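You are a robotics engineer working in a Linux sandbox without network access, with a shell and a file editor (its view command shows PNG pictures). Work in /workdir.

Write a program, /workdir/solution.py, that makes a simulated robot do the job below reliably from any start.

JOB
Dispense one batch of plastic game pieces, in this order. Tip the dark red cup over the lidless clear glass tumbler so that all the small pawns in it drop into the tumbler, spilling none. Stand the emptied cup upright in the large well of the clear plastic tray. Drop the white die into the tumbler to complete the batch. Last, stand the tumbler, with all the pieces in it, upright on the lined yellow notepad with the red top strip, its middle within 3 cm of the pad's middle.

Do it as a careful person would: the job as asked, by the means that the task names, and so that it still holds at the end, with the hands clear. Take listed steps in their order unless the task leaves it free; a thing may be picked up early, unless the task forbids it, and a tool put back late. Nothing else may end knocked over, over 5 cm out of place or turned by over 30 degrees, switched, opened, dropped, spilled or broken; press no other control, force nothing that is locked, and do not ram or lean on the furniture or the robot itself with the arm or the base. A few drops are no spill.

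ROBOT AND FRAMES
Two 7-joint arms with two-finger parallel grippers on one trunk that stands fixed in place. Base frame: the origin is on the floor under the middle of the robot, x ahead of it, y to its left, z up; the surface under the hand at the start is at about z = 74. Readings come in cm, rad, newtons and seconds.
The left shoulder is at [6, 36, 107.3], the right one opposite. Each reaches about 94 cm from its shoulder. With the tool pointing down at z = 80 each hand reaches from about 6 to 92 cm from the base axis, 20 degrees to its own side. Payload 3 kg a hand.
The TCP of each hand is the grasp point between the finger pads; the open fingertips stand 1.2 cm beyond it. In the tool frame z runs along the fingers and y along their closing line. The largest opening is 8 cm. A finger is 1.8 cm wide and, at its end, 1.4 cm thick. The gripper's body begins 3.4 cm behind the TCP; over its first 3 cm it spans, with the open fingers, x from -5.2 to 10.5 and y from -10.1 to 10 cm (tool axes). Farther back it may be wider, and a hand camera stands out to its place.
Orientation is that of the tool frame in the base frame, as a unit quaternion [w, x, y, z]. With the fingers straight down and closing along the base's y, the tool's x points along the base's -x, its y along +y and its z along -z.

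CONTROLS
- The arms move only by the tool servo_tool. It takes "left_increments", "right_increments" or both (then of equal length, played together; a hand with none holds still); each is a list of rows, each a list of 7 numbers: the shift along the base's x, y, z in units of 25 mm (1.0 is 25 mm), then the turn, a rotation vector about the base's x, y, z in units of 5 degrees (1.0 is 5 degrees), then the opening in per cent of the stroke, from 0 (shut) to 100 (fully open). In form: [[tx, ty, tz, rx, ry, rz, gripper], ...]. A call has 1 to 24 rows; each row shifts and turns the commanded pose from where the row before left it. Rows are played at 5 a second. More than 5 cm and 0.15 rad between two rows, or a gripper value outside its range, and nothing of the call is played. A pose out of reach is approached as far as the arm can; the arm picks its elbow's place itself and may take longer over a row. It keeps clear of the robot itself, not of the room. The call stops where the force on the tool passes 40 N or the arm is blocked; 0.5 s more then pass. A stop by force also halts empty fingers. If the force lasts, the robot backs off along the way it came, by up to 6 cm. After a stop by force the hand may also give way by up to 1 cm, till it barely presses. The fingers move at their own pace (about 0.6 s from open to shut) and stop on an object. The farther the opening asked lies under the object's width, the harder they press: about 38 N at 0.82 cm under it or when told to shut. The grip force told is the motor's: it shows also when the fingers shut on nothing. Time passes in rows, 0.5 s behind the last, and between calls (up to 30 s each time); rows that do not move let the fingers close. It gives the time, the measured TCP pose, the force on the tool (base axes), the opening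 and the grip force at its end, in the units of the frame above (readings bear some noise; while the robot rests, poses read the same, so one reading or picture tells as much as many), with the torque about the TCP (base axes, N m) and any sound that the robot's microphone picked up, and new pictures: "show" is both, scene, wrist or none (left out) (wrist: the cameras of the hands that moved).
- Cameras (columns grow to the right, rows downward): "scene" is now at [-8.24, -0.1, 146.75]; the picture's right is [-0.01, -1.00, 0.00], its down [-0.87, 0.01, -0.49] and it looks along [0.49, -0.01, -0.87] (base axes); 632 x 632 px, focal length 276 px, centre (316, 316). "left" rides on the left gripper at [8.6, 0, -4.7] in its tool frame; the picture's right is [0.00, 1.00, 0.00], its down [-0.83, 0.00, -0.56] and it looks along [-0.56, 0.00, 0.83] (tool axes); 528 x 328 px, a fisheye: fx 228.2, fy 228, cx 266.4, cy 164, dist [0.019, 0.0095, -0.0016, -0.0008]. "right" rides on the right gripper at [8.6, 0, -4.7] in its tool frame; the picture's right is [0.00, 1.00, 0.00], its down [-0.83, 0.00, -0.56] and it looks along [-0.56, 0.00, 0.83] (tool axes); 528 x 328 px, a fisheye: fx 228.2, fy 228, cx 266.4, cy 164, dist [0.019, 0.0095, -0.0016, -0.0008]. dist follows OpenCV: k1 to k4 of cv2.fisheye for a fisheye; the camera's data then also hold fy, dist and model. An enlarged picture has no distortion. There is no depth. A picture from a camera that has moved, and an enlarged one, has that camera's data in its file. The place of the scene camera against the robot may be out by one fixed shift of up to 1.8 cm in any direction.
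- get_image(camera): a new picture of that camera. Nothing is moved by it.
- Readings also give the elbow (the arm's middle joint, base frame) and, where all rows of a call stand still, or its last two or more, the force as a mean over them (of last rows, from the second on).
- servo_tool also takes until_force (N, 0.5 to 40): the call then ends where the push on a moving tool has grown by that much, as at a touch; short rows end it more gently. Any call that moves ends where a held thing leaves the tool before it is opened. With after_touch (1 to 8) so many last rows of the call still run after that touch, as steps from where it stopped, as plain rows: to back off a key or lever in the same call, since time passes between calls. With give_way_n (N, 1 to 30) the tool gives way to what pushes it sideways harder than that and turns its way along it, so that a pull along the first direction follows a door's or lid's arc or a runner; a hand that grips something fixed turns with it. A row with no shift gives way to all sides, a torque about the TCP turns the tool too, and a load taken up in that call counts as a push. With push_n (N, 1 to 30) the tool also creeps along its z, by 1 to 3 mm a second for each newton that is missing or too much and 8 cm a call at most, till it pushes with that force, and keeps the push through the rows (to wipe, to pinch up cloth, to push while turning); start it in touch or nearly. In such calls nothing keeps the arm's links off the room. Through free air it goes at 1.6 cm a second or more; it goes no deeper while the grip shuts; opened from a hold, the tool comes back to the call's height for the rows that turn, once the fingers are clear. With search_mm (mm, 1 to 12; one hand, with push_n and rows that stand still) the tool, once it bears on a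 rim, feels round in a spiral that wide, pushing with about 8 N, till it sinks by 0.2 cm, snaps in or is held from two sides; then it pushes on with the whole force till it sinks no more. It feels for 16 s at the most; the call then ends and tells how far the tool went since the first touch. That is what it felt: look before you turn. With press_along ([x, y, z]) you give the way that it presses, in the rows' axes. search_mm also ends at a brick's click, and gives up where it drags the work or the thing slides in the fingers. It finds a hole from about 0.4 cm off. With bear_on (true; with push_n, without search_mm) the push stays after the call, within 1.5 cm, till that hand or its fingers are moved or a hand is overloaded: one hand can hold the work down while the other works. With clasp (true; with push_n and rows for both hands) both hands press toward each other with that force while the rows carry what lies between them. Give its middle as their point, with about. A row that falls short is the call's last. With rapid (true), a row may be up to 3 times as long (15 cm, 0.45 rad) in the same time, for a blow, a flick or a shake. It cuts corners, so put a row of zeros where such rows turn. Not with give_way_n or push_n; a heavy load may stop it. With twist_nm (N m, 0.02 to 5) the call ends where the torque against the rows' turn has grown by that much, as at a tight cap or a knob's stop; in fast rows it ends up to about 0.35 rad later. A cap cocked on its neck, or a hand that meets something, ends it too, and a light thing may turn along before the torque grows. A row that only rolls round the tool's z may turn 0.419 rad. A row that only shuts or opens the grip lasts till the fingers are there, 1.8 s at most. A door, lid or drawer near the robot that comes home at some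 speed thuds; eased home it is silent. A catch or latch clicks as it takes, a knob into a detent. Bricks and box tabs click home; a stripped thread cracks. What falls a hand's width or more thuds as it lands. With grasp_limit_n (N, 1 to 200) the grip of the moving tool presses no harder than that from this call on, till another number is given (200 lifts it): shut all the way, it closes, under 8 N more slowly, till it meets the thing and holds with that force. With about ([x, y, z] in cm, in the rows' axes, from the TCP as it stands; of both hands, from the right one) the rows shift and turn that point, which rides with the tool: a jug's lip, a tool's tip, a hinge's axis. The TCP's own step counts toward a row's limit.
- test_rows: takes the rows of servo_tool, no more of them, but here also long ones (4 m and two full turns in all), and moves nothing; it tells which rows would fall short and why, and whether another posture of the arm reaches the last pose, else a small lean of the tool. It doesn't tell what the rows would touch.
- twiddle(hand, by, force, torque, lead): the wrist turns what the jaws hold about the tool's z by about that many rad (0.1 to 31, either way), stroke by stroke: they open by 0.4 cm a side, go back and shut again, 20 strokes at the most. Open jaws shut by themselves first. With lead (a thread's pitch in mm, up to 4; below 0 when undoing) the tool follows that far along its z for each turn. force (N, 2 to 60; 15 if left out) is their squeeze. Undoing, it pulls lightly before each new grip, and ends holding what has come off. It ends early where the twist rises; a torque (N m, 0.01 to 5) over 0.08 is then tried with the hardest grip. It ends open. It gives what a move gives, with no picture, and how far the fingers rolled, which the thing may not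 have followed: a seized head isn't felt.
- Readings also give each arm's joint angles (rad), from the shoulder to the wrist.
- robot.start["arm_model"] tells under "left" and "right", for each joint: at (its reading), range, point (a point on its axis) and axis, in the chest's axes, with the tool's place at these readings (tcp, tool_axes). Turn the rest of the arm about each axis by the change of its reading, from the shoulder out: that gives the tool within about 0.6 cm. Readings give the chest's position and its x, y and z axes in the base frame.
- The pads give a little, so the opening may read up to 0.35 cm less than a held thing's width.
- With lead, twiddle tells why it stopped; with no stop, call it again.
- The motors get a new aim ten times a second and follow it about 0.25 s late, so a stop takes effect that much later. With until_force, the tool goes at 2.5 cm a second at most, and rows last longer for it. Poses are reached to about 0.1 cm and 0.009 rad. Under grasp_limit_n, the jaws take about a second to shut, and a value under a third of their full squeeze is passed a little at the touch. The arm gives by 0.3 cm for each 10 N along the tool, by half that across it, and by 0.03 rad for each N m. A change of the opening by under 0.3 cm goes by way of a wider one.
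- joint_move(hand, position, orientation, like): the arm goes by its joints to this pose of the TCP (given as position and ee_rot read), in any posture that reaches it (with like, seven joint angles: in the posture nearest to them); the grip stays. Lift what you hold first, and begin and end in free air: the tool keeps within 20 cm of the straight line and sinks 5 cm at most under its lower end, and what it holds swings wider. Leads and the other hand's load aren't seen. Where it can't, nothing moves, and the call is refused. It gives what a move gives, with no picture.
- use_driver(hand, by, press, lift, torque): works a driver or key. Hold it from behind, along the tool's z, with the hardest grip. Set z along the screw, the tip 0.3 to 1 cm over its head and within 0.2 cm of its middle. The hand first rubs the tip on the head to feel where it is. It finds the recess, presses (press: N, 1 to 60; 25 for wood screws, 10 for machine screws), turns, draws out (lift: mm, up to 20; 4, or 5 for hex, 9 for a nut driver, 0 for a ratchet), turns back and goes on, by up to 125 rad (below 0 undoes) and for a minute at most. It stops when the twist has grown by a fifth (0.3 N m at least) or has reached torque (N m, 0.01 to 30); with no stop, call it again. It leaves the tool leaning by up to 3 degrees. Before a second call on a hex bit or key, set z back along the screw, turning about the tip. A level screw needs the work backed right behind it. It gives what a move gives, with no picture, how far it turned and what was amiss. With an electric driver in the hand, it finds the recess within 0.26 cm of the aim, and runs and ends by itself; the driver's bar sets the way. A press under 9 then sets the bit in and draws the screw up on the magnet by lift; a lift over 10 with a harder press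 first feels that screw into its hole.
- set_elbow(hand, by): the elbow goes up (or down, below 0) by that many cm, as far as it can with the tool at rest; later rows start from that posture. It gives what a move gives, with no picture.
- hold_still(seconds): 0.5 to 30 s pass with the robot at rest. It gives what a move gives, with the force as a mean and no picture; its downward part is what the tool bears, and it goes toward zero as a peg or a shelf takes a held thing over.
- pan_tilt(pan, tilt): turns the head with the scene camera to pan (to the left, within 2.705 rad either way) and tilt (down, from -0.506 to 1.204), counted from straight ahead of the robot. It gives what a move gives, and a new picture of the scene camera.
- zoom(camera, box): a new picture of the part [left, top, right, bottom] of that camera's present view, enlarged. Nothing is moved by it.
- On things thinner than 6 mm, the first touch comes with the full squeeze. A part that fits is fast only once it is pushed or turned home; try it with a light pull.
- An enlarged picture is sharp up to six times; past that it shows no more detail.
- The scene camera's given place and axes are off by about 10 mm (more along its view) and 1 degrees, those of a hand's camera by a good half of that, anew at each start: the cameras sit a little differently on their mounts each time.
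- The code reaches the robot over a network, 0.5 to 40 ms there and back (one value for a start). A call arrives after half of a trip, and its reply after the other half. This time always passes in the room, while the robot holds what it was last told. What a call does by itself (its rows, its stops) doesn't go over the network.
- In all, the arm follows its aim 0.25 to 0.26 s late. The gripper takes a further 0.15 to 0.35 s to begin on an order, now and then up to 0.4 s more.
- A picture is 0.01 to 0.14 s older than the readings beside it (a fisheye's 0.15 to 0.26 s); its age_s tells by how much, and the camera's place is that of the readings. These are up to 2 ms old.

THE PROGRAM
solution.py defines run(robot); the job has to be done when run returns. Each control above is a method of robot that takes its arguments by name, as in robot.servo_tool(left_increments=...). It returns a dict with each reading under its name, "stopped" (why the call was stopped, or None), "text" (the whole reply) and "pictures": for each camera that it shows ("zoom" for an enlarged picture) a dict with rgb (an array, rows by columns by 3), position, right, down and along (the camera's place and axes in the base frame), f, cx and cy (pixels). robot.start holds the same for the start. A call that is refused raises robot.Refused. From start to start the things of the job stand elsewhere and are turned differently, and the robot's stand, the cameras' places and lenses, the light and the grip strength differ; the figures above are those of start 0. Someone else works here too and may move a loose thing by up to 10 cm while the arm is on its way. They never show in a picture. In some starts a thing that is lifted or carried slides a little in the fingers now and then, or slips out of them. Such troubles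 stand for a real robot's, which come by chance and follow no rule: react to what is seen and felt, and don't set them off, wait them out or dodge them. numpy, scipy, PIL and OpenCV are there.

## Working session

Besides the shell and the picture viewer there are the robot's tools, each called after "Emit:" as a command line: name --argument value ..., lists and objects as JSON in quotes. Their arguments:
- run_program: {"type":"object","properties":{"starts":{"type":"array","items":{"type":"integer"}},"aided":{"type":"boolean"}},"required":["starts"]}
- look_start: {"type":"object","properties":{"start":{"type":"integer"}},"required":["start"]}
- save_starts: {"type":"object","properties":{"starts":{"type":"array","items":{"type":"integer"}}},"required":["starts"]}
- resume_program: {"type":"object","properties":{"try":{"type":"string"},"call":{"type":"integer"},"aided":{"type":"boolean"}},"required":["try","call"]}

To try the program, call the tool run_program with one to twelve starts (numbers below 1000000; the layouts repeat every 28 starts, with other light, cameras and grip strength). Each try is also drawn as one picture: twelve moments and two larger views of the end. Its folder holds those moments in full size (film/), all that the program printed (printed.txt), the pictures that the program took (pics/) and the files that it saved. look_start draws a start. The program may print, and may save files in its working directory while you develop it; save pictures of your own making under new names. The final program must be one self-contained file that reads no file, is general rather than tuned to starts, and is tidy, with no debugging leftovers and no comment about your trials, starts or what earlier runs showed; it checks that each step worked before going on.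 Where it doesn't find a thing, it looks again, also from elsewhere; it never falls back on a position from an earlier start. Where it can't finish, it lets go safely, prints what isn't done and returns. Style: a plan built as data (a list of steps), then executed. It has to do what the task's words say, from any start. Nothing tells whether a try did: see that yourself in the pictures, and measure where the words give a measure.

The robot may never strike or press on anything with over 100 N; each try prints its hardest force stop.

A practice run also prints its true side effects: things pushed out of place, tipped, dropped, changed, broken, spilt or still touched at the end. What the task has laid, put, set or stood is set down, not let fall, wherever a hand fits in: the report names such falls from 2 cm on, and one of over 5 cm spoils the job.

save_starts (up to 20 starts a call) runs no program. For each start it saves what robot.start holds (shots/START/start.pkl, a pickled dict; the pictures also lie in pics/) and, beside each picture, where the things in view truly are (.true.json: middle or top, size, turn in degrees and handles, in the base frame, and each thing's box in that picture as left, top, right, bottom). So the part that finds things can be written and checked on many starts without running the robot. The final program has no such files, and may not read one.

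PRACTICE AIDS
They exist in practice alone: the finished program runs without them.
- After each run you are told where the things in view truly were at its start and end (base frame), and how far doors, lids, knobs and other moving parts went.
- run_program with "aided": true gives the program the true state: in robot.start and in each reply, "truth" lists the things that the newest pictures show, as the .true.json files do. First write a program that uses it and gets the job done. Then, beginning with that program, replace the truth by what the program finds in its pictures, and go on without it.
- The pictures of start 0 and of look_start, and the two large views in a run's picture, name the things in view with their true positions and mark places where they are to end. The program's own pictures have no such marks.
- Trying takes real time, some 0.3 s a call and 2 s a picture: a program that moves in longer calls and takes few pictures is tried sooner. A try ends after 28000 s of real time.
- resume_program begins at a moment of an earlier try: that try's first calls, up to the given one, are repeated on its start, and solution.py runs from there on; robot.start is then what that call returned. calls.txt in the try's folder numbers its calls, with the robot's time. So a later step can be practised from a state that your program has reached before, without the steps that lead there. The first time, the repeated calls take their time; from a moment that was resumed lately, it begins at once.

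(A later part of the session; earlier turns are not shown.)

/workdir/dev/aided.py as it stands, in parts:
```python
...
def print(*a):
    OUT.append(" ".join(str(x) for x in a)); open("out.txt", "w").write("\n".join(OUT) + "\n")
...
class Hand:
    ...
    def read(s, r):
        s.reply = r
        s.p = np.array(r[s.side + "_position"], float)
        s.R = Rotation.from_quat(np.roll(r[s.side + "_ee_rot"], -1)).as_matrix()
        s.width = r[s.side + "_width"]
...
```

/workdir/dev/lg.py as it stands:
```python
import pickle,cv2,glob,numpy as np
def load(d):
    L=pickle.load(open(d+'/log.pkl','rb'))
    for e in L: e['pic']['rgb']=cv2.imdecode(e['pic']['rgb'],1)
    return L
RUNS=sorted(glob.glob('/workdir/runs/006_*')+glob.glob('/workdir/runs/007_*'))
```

View /tmp/m.png

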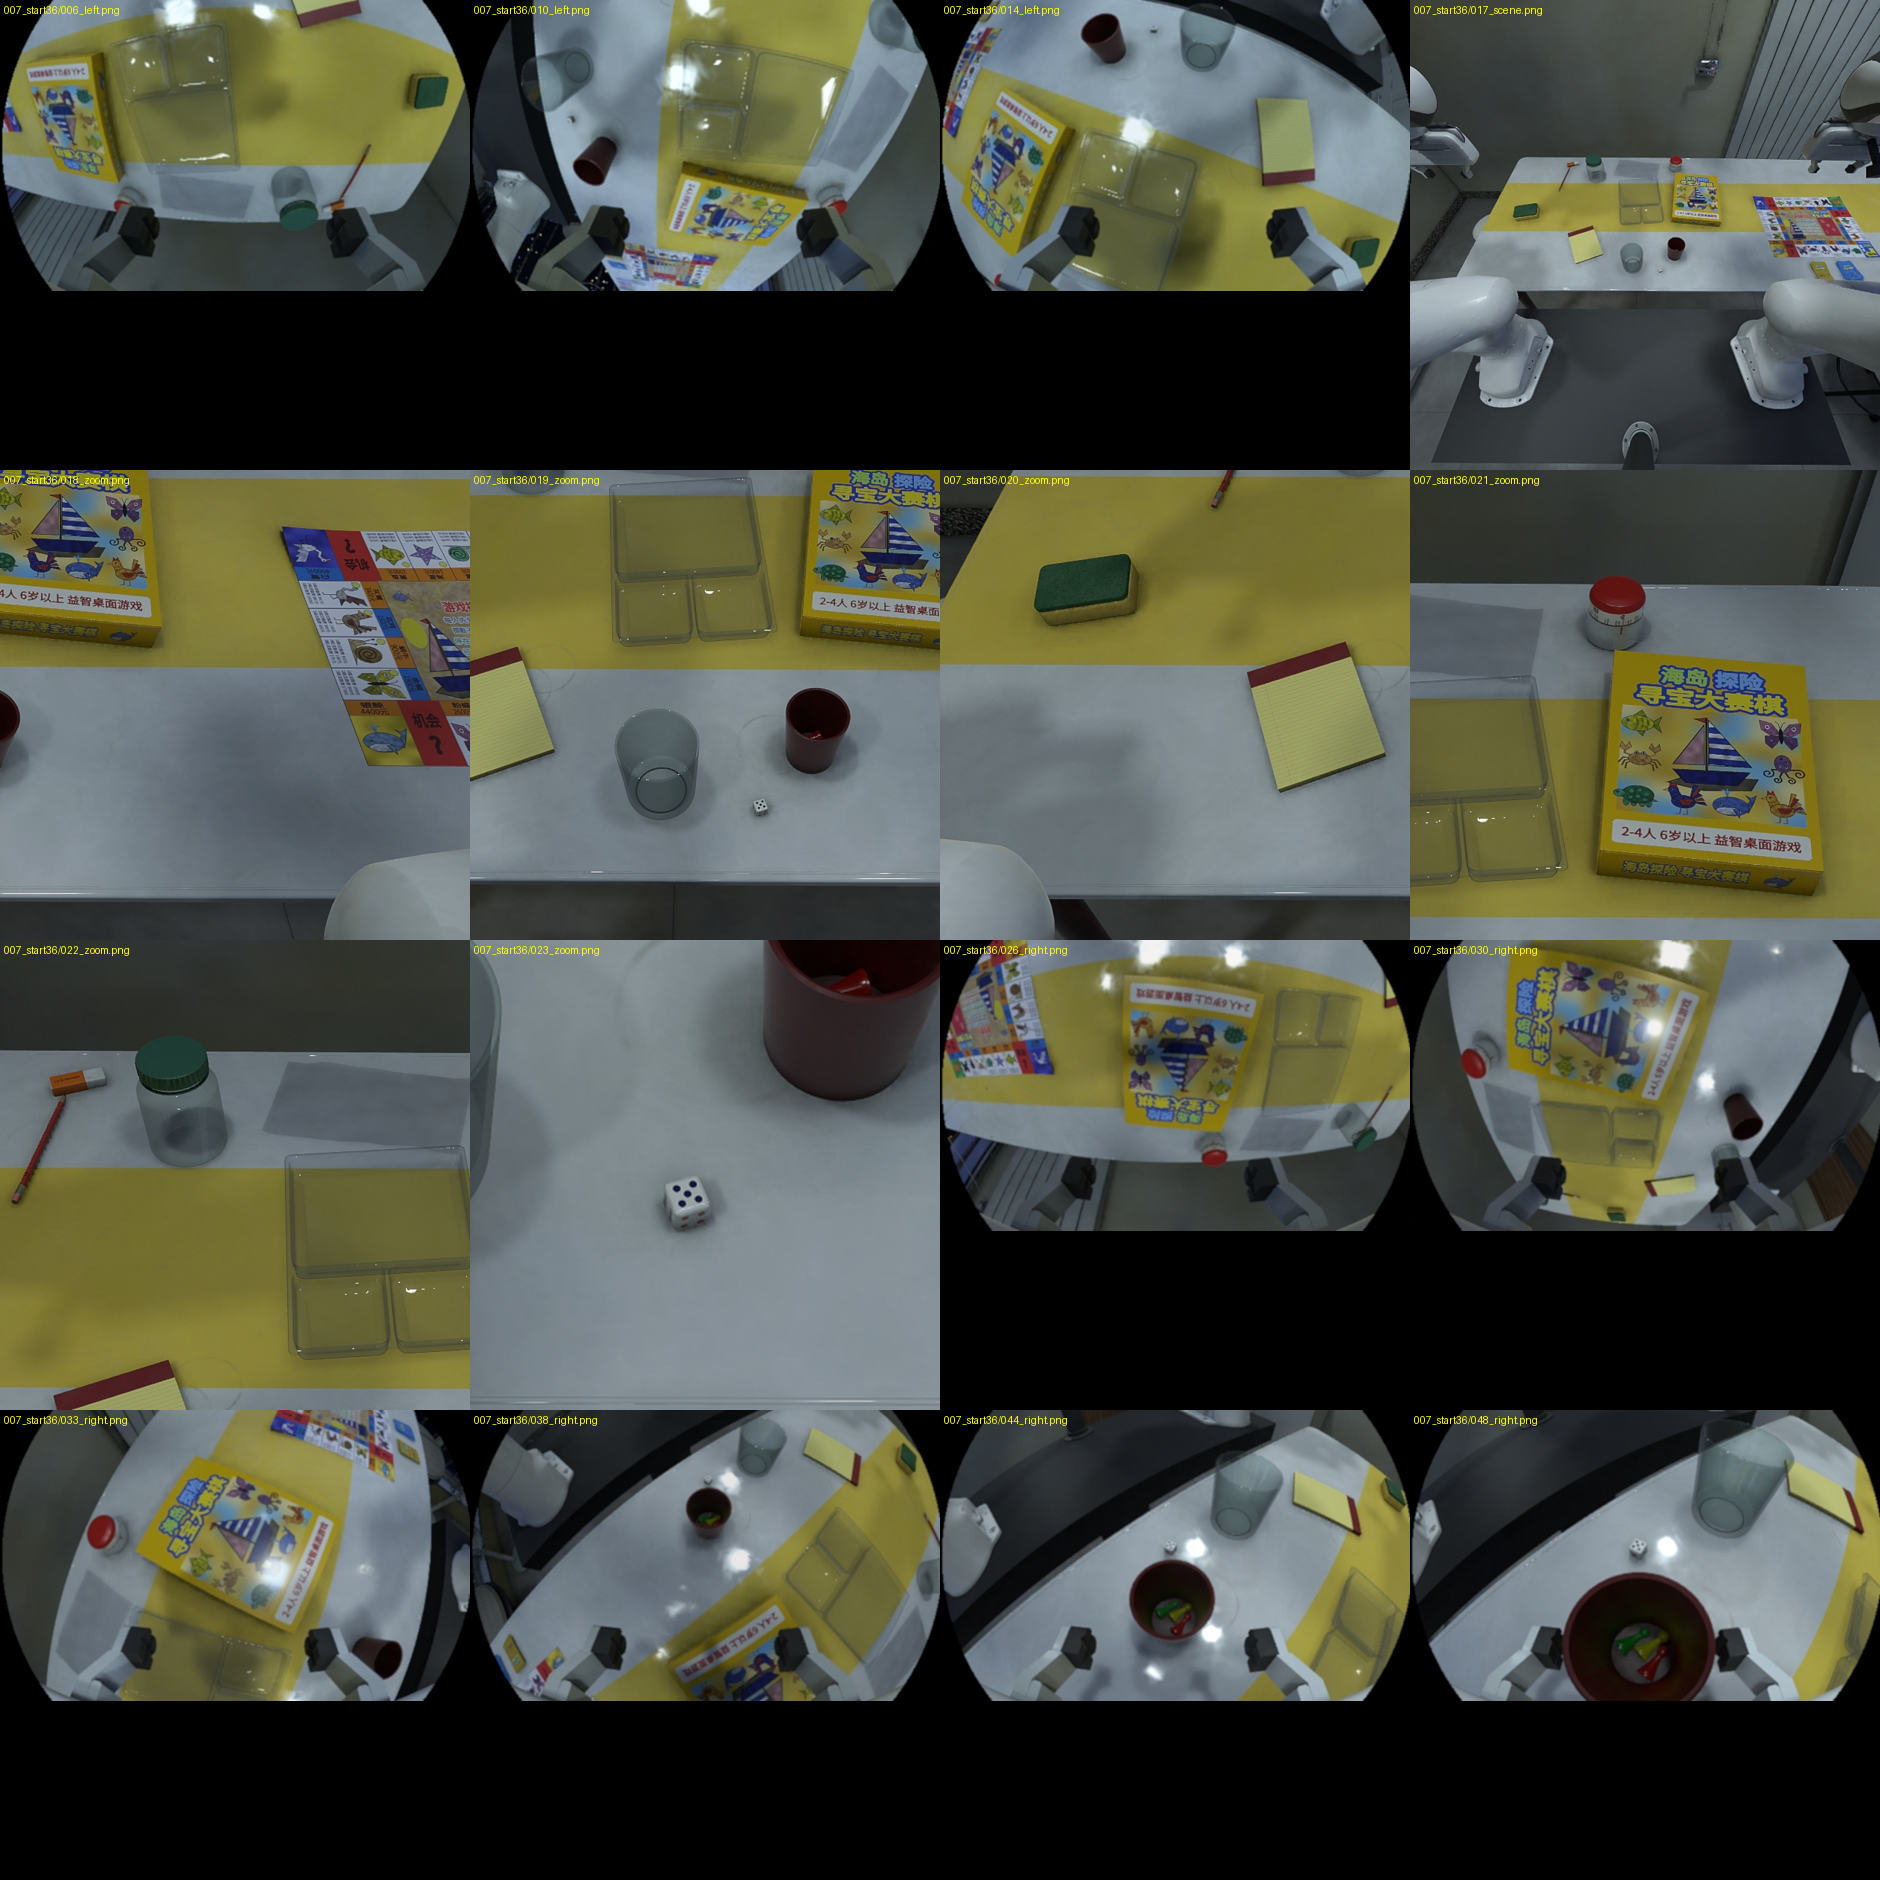

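```bash
cd /workdir/dev; cat > p1_head.py <<'E'
"""Dispense one batch of game pieces.

The right hand pours the cup into the tumbler, stands the cup in the tray and drops the die
into the tumbler; the left hand then carries the tumbler to the notepad. Lengths are in cm and
angles in degrees. A hand pose is (x, y, z, azimuth, pitch): with pitch 0 the fingers point down
and the hand camera stands out towards the azimuth; a positive pitch lifts them that way.
"""
import math
from collections import namedtuple

import cv2
import numpy as np
from scipy.optimize import least_squares
from scipy.spatial.transform import Rotation

UP = np.array([0.0, 0.0, 1.0])
TABLE = 74.0
E
cat > p2_pic.py <<'E'


# ---------------------------------------------------------------- pictures

class Picture:
    """A picture with its camera, corrected by that camera's mounting error (shift, turn)."""

    def __init__(self, camera, data, mount=None):
        self.camera, self.rgb = camera, np.ascontiguousarray(data["rgb"])
        self.focal = np.array([data["f"], data.get("fy", data["f"])], float)
        self.centre = np.array([data["cx"], data["cy"]], float) - 0.5
        self.dist = data["dist"] if data.get("model") == "fisheye" else None
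        self.given_place = np.array(data["position"], float)
        self.given_axes = Rotation.from_matrix(
            np.column_stack([data["right"], data["down"], data["along"]])).as_matrix()
        self.remount(np.zeros(6) if mount is None else mount)

    def remount(self, mount):
        self.place = self.given_place + self.given_axes @ mount[:3]
        self.axes = self.given_axes @ Rotation.from_rotvec(mount[3:], degrees=True).as_matrix()

    def project(self, points):
        """Pixels of points in the base frame, and which of them lie in the picture."""
        local = (np.asarray(points, float) - self.place) @ self.axes
        radial = np.hypot(local[..., 0], local[..., 1]) + 1e-9
        angle = np.arctan2(radial, local[..., 2])
        if self.dist is None:
            size = np.tan(np.minimum(angle, 1.4))
        else:
            size = angle * np.polyval([*self.dist[::-1], 1.0], angle ** 2)
        pixels = self.centre + self.focal * local[..., :2] * (size / radial)[..., None]
        limit = np.array(self.rgb.shape[1::-1]) - 2
        seen = ((pixels >= 1) & (pixels <= limit)).all(-1) & (angle < (1.3 if self.dist is None else 1.08))
        return pixels, seen

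    def plan(self, grid, z):
        """The picture as seen from straight above, for things at height z, and where it is valid."""
        pixels, seen = self.project(grid.points(z))
        return sample(self.rgb, pixels), seen


class Grid:
    """A raster over the table: rows run along x and columns along y."""

    def __init__(self, low, high, cell):
        self.low, self.cell = np.array(low[:2], float), cell
        self.shape = tuple(int(n) + 1 for n in (np.array(high[:2]) - self.low) / cell)

    @classmethod
    def around(cls, centre, half, cell):
        return cls(np.asarray(centre)[:2] - half, np.asarray(centre)[:2] + half, cell)

    def xy(self, cells):
        return self.low + self.cell * np.asarray(cells, float)

    def points(self, z):
        xy = self.xy(np.moveaxis(np.indices(self.shape), 0, -1))
        return np.dstack([xy, np.full(self.shape, z)])


def sample(image, pixels):
    """Interpolated values of an image at a two-dimensional array of pixels."""
    return cv2.remap(image, pixels.astype(np.float32), None, cv2.INTER_LINEAR,
                     borderMode=cv2.BORDER_REPLICATE)


def disc(radius):
    return cv2.getStructuringElement(cv2.MORPH_ELLIPSE, (2 * int(radius) + 1,) * 2)


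def mosaic(pictures, grid, z):
    """One plan view from several pictures; where they overlap, the earlier one counts."""
    whole, valid = np.zeros((*grid.shape, 3), np.uint8), np.zeros(grid.shape, bool)
    for picture in pictures:
        rgb, seen = picture.plan(grid, z)
        whole[seen & ~valid] = rgb[seen & ~valid]
        valid |= seen
    return whole, valid


# ---------------------------------------------------------------- camera calibration

def table_features(picture):
    """Distinct spots of a picture: where their rays meet the table, and their descriptors."""
    grid = Grid((20, -85), (105, 55), 0.125)
    rgb, seen = picture.plan(grid, TABLE)
    grey = cv2.cvtColor(rgb, cv2.COLOR_RGB2GRAY).astype(np.float32)
    grey = np.clip(grey * 130 / max(np.median(grey[seen]), 10), 0, 255).astype(np.uint8)
    spots, descriptors = cv2.SIFT_create(contrastThreshold=0.02).detectAndCompute(
        grey, cv2.erode(seen.astype(np.uint8), disc(6)))
    if len(spots) < 2:
        return np.zeros((0, 3)), np.zeros((0, 128), np.float32)
    xy = grid.xy([(spot.pt[1] - 0.25, spot.pt[0] - 0.25) for spot in spots])
    return np.c_[xy, np.full(len(xy), TABLE)], descriptors


def match_tracks(head_pictures, hand_pictures):
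    """Sightings (track, picture, ray in the camera's axes) of spots that several pictures share."""
    pictures = head_pictures + hand_pictures
    features = [table_features(picture) for picture in pictures]
    tracks = {}
    for i in range(len(head_pictures)):
        for j in range(len(head_pictures), len(pictures)):
            (here, these), (there, those) = features[i], features[j]
            if len(here) < 2 or len(there) < 2:
                continue
            for best, second in cv2.BFMatcher().knnMatch(those, these, k=2):
                a, b = here[best.trainIdx], there[best.queryIdx]
                if best.distance < 0.75 * second.distance and np.linalg.norm(a - b) < 10:
                    tracks.setdefault((i, *a.round(2)), {i: a})[j] = b
    sightings = [(number, j, (point - pictures[j].place) @ pictures[j].axes)
                 for number, track in enumerate(t for t in tracks.values() if len(t) > 2)
                 for j, point in track.items()]
    return pictures, sightings


def calibrate(head_pictures, hand_pictures):
    """Mounting errors of the cameras that make the rays to shared spots meet, and those spots.

    Returns None if some camera shares too few spots with the others.
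    """
    pictures, sightings = match_tracks(head_pictures, hand_pictures)
    if len(sightings) < 100:
        return None
    track, shown_in, local = (np.array(column) for column in zip(*sightings))
    local /= np.linalg.norm(local, axis=1, keepdims=True)
    cameras = ("scene", "left", "right")
    camera = np.array([cameras.index(p.camera) for p in pictures])
    spread = np.array([[1.2] * 3 + [1.0] * 3] + [[0.5] * 3 + [0.5] * 3] * 2)
    noise = np.where(camera[shown_in] == 0, 0.0008, 0.0025)
    weight = np.ones(len(track))

    def misses(errors):
        for picture, index in zip(pictures, camera):
            picture.remount(errors.reshape(3, 6)[index])
        origin = np.array([p.place for p in pictures])[shown_in]
        ray = np.einsum("nij,nj->ni", np.array([p.axes for p in pictures])[shown_in], local)
        width = noise * (origin[:, 2] - TABLE) / np.maximum(-ray[:, 2], 0.2)
        across = (np.eye(3) - ray[:, :, None] * ray[:, None, :]) / width[:, None, None]
        normal = across * (weight / width)[:, None, None]
        left, right = np.zeros((track.max() + 1, 3, 3)), np.zeros((track.max() + 1, 3, 1))
        np.add.at(left, track, normal)
        np.add.at(right, track, normal @ origin[:, :, None])
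        spots = np.linalg.solve(left + 1e-9 * np.eye(3), right)[:, :, 0]
        return np.einsum("nij,nj->ni", across, spots[track] - origin), spots

    errors = np.zeros(18)
    for scale in (20, 10, 5, 3, 2, 1.5, 1.5):
        miss = np.linalg.norm(misses(errors)[0], axis=1)
        weight = 1 / (1 + (miss / scale) ** 2) ** 2
        errors = least_squares(lambda e: np.r_[(misses(e)[0] * np.sqrt(weight)[:, None]).ravel(),
                                               e / spread.ravel()], errors, max_nfev=4, diff_step=None).x
    miss, spots = misses(errors)
    good = np.linalg.norm(miss, axis=1) < 2
    if min((good & (camera[shown_in] == index)).sum() for index in range(3)) < 25:
        return None
    sure = np.bincount(track, good) >= 4
    calibrate.info = [(int((good & (shown_in == i)).sum()), int((shown_in == i).sum())) for i in range(len(pictures))], np.median(np.linalg.norm(miss, axis=1))
    return dict(zip(cameras, errors.reshape(3, 6))), spots[sure]
E
cat > t_cal.py <<'E'
import time
exec(open('p1_head.py').read()+open('p2_pic.py').read())
from lg import *
np.set_printoptions(precision=2,suppress=True,linewidth=200)
res={}
for d in RUNS:
    L=load(d); t=time.time()
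    head=[Picture('scene',e['pic']) for e in L if e['tag']=='tile']
    hand=[Picture(e['cam'],e['pic']) for e in L if e['tag'] in('cal','start') and e['cam']!='scene']
    r=calibrate(head,hand)
    m,spots=r; res[d]=r
    z=spots[:,2]
    print(d[-7:],'%.1fs'%(time.time()-t),*m.values(),len(z),'box %.2f'%np.median(z[(z>77)&(z<78.5)]),'board %.2f'%np.median(z[z<75]), '%.2f'%calibrate.info[1])
print(calibrate.info)
pickle.dump(res,open('cal.pkl','wb'))
E
python3 t_cal.py
```

```text
start11 4.3s [-0.07  0.35  0.81 -0.87 -0.55  0.66] [-0.03  0.09 -0.29  0.08 -0.31 -0.33] [-0.03 -0.14  0.13  0.02  0.22 -0.62] 246 box 77.76 board 74.07 0.26
start17 4.3s [ 0.57 -0.09 -0.33 -0.02 -0.71  0.45] [-0.05 -0.18 -0.72  0.47  0.43  0.11] [ 0.42  0.32 -1.   -0.19 -0.14  0.23] 291 box 77.78 board 74.10 0.24
_start2 3.0s [-1.01  0.82  0.55  0.33 -0.46 -0.31] [ 0.16 -0.    0.21 -0.6  -0.04 -0.22] [ 0.3   0.23 -0.4  -0.02 -0.05  0.04] 101 box 77.79 board 74.10 0.29
start21 3.0s [-1.05  0.62 -0.34 -0.59  0.15 -0.27] [ 0.04  0.1   0.35 -0.31 -0.02 -0.08] [-0.29  0.16  0.11  0.46 -0.04 -0.2 ] 165 box 77.78 board 74.13 0.26
start22 3.1s [ 0.65 -1.09 -0.61  0.55  0.23 -0.09] [ 0.01 -0.34  0.29  0.04 -0.47  0.46] [-0.11  0.28 -1.06 -0.15  0.09 -0.25] 219 box 77.84 board 74.16 0.25
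start27 4.1s [ 0.26 -0.92  0.43  0.35  0.23 -0.31] [ 0.19  0.4  -0.26  0.61 -0.03  0.52] [ 0.15 -0.25 -0.53 -0.17 -0.24 -0.02] 456 box 77.75 board 74.10 0.24
start29 3.5s [-0.23 -0.9  -1.41  0.78  0.22 -0.57] [-0.19 -0.13  1.15 -0.01 -0.18  0.74] [-0.27  0.14 -1.12  0.46 -0.22  0.08] 175 box 77.74 board 74.04 0.28
start31 4.1s [-1.62 -0.35 -0.29  1.    0.21 -0.57] [-0.09 -0.14 -0.57 -0.35 -0.01 -0.44] [ 0.7  -0.05 -0.06 -0.11  0.19  0.37] 160 box 77.81 board 74.10 0.28
start32 4.6s [ 1.17  1.03 -0.79 -0.1  -0.66  0.03] [-0.09  0.02 -0.19  0.34  0.61 -0.41] [ 0.11 -0.27 -0.41  0.38  0.16  0.43] 167 box 77.78 board 74.11 0.25
start33 4.5s [ 0.53 -1.55  1.01 -0.15  0.43 -0.3 ] [ 0.38  0.58  0.4  -0.29  0.33 -0.09] [-0.46 -0.3   0.46  0.11 -0.11  0.33] 217 box 77.72 board 74.01 0.26
start34 4.5s [-0.2  -0.03 -0.86  0.73  0.18 -1.29] [ 0.22 -0.39  0.24 -0.13 -0.42  0.4 ] [ 0.    0.13 -1.82  0.08 -0.38 -0.19] 316 box 77.76 board 74.07 0.24
start35 4.3s [-1.21 -0.02 -0.82  0.23 -0.43 -0.58] [-0.32  0.06  0.03  0.42  0.07  0.1 ] [-0.09 -0.32 -0.51 -0.12  0.12  0.16] 296 box 77.77 board 74.09 0.25
start36 4.2s [ 0.95 -0.81  0.36 -0.09 -0.06 -0.17] [-0.21  0.54  1.27  0.23 -0.66 -0.62] [ 0.49 -0.29  0.11  0.09 -0.24  0.14] 237 box 77.80 board 74.17 0.29
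start37 4.6s [-0.94 -0.02  0.51 -0.55 -0.34 -0.92] [-0.16 -0.63  0.83  0.12  0.09 -0.44] [-0.54  0.09 -1.1   0.28 -0.21  0.49] 246 box 77.79 board 74.10 0.26
start38 3.6s [-0.62 -1.49 -0.33  0.71  0.2   0.76] [ 0.1  -0.05 -0.29 -0.2   0.17 -0.16] [-0.41  0.52 -0.23 -0.11 -0.1  -0.43] 255 box 77.68 board 74.07 0.29
start40 3.5s [ 0.12 -0.38  0.52 -0.2  -0.49 -1.39] [ 0.47  0.22  0.76  0.33 -0.5   0.31] [ 0.07 -0.56 -0.09  0.18 -0.08  0.38] 241 box 77.76 board 74.14 0.28
start41 3.8s [-0.32  0.35 -0.51  0.05  0.22 -0.21] [ 0.25 -0.24 -0.74 -0.32 -0.53  0.52] [ 0.04  0.59 -0.34  0.11  0.1  -0.21] 315 box 77.75 board 74.06 0.25
start42 3.6s [-1.78 -0.08  0.94 -0.16  0.4   0.03] [-0.17  0.27 -0.59  0.98 -0.39 -0.01] [ 0.58  0.25 -0.15  0.07 -0.46  0.49] 222 box 77.82 board 74.20 0.26
([(139, 141), (54, 58), (3, 3), (186, 194), (9, 12), (83, 83), (220, 236), (97, 98), (65, 68), (106, 112), (209, 226), (191, 205), (231, 244), (43, 49)], np.float64(0.2553042464650959))
```

```bash
cd /workdir/dev; cat > common.py <<'E'
import time,sys
for f in ['p1_head.py','p2_pic.py']+(['p3_find.py'] if __import__('os').path.exists('p3_find.py') else []): exec(open(f).read())
from lg import *
np.set_printoptions(precision=2,suppress=True,linewidth=200)
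CAL=pickle.load(open('cal.pkl','rb'))
def pics(d):
    L=load(d)
    for e in L: e['P']=Picture(e['cam'],e['pic'],CAL[d][0][e['cam']])
    return L
def tile(ims,cols,out='/tmp/m.png'):
    ims=[cv2.cvtColor(i,cv2.COLOR_GRAY2RGB) if i.ndim==2 else i for i in ims]
    h=max(i.shape[0] for i in ims);w=max(i.shape[1] for i in ims)
    W=np.zeros((h*((len(ims)+cols-1)//cols),w*cols,3),np.uint8)
    for k,i in enumerate(ims): W[(k//cols)*h:(k//cols)*h+i.shape[0],(k%cols)*w:(k%cols)*w+i.shape[1]]=i
    cv2.imwrite(out,W[...,::-1])
def stretch(im):
    lo,hi=np.percentile(im,[1,98]); return np.clip((im-lo)/(hi-lo)*255,0,255).astype(np.uint8)
E
cat > t1.py <<'E'
exec(open('common.py').read())
# mean plan views over runs, centred on the truth
acc={}
for d in RUNS:
    L=pics(d); T=L[7]['truth']
    tiles=[e['P'] for e in L if e['tag']=='tile']; tiles=[tiles[i] for i in (1,0,2,3,4)]
    def add(k,ps,c,half,cell,z):
        acc.setdefault(k,[]).append(mosaic(ps,Grid.around(c,half,cell),z)[0].astype(float))
    g=T['tumbler']['c']; c=T['dice cup']['c']; w=T['large tray well']['c']
    add('g rim',tiles,g,6,0.03,83.2); add('g foot',tiles,g,6,0.03,74.0); add('cup',tiles,c,6,0.03,81.5)
    add('tray',tiles,w+[-5,0,0],18,0.09,76.6)
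    add('g rim w',[L[20]['P']],g,6,0.03,83.2); add('g foot w',[L[20]['P']],g,6,0.03,74.0); add('cup w',[L[17]['P']],c,6,0.03,81.5)
    add('tray w',[L[23]['P']],w+[-5,0,0],18,0.09,76.6)
tile([stretch(np.mean(v,0)) for v in acc.values()]+[stretch(v[3]) for v in acc.values()],4)
for k in ['g rim','g foot','cup','g rim w','g foot w','cup w']:
    m=np.mean(acc[k],0).mean(2).astype(np.float32)
    r=np.arange(1.8,4.6,0.05); t=np.linspace(0,2*np.pi,180)
    px=200+np.stack([np.outer(r,np.cos(t)),np.outer(r,np.sin(t))],-1)/0.03
    pr=sample(m,px); gr=np.abs(np.gradient(pr,axis=0)).mean(1)
    print(k,[(round(r[i],2),round(gr[i],1)) for i in range(1,len(r)-1) if gr[i]>gr[i-1] and gr[i]>gr[i+1]])
E
python3 t1.py | sed 's/np.float..//g'
```

```text
Traceback (most recent call last):
  File "/workdir/dev/t1.py", line 14, in <module>
    tile([stretch(np.mean(v,0)) for v in acc.values()]+[stretch(v[3]) for v in acc.values()],4)
                  ~~~~~~~^^^^^
ValueError: setting an array element with a sequence. The requested array has an inhomogeneous shape after 1 dimensions. The detected shape was (18,) + inhomogeneous part.
```

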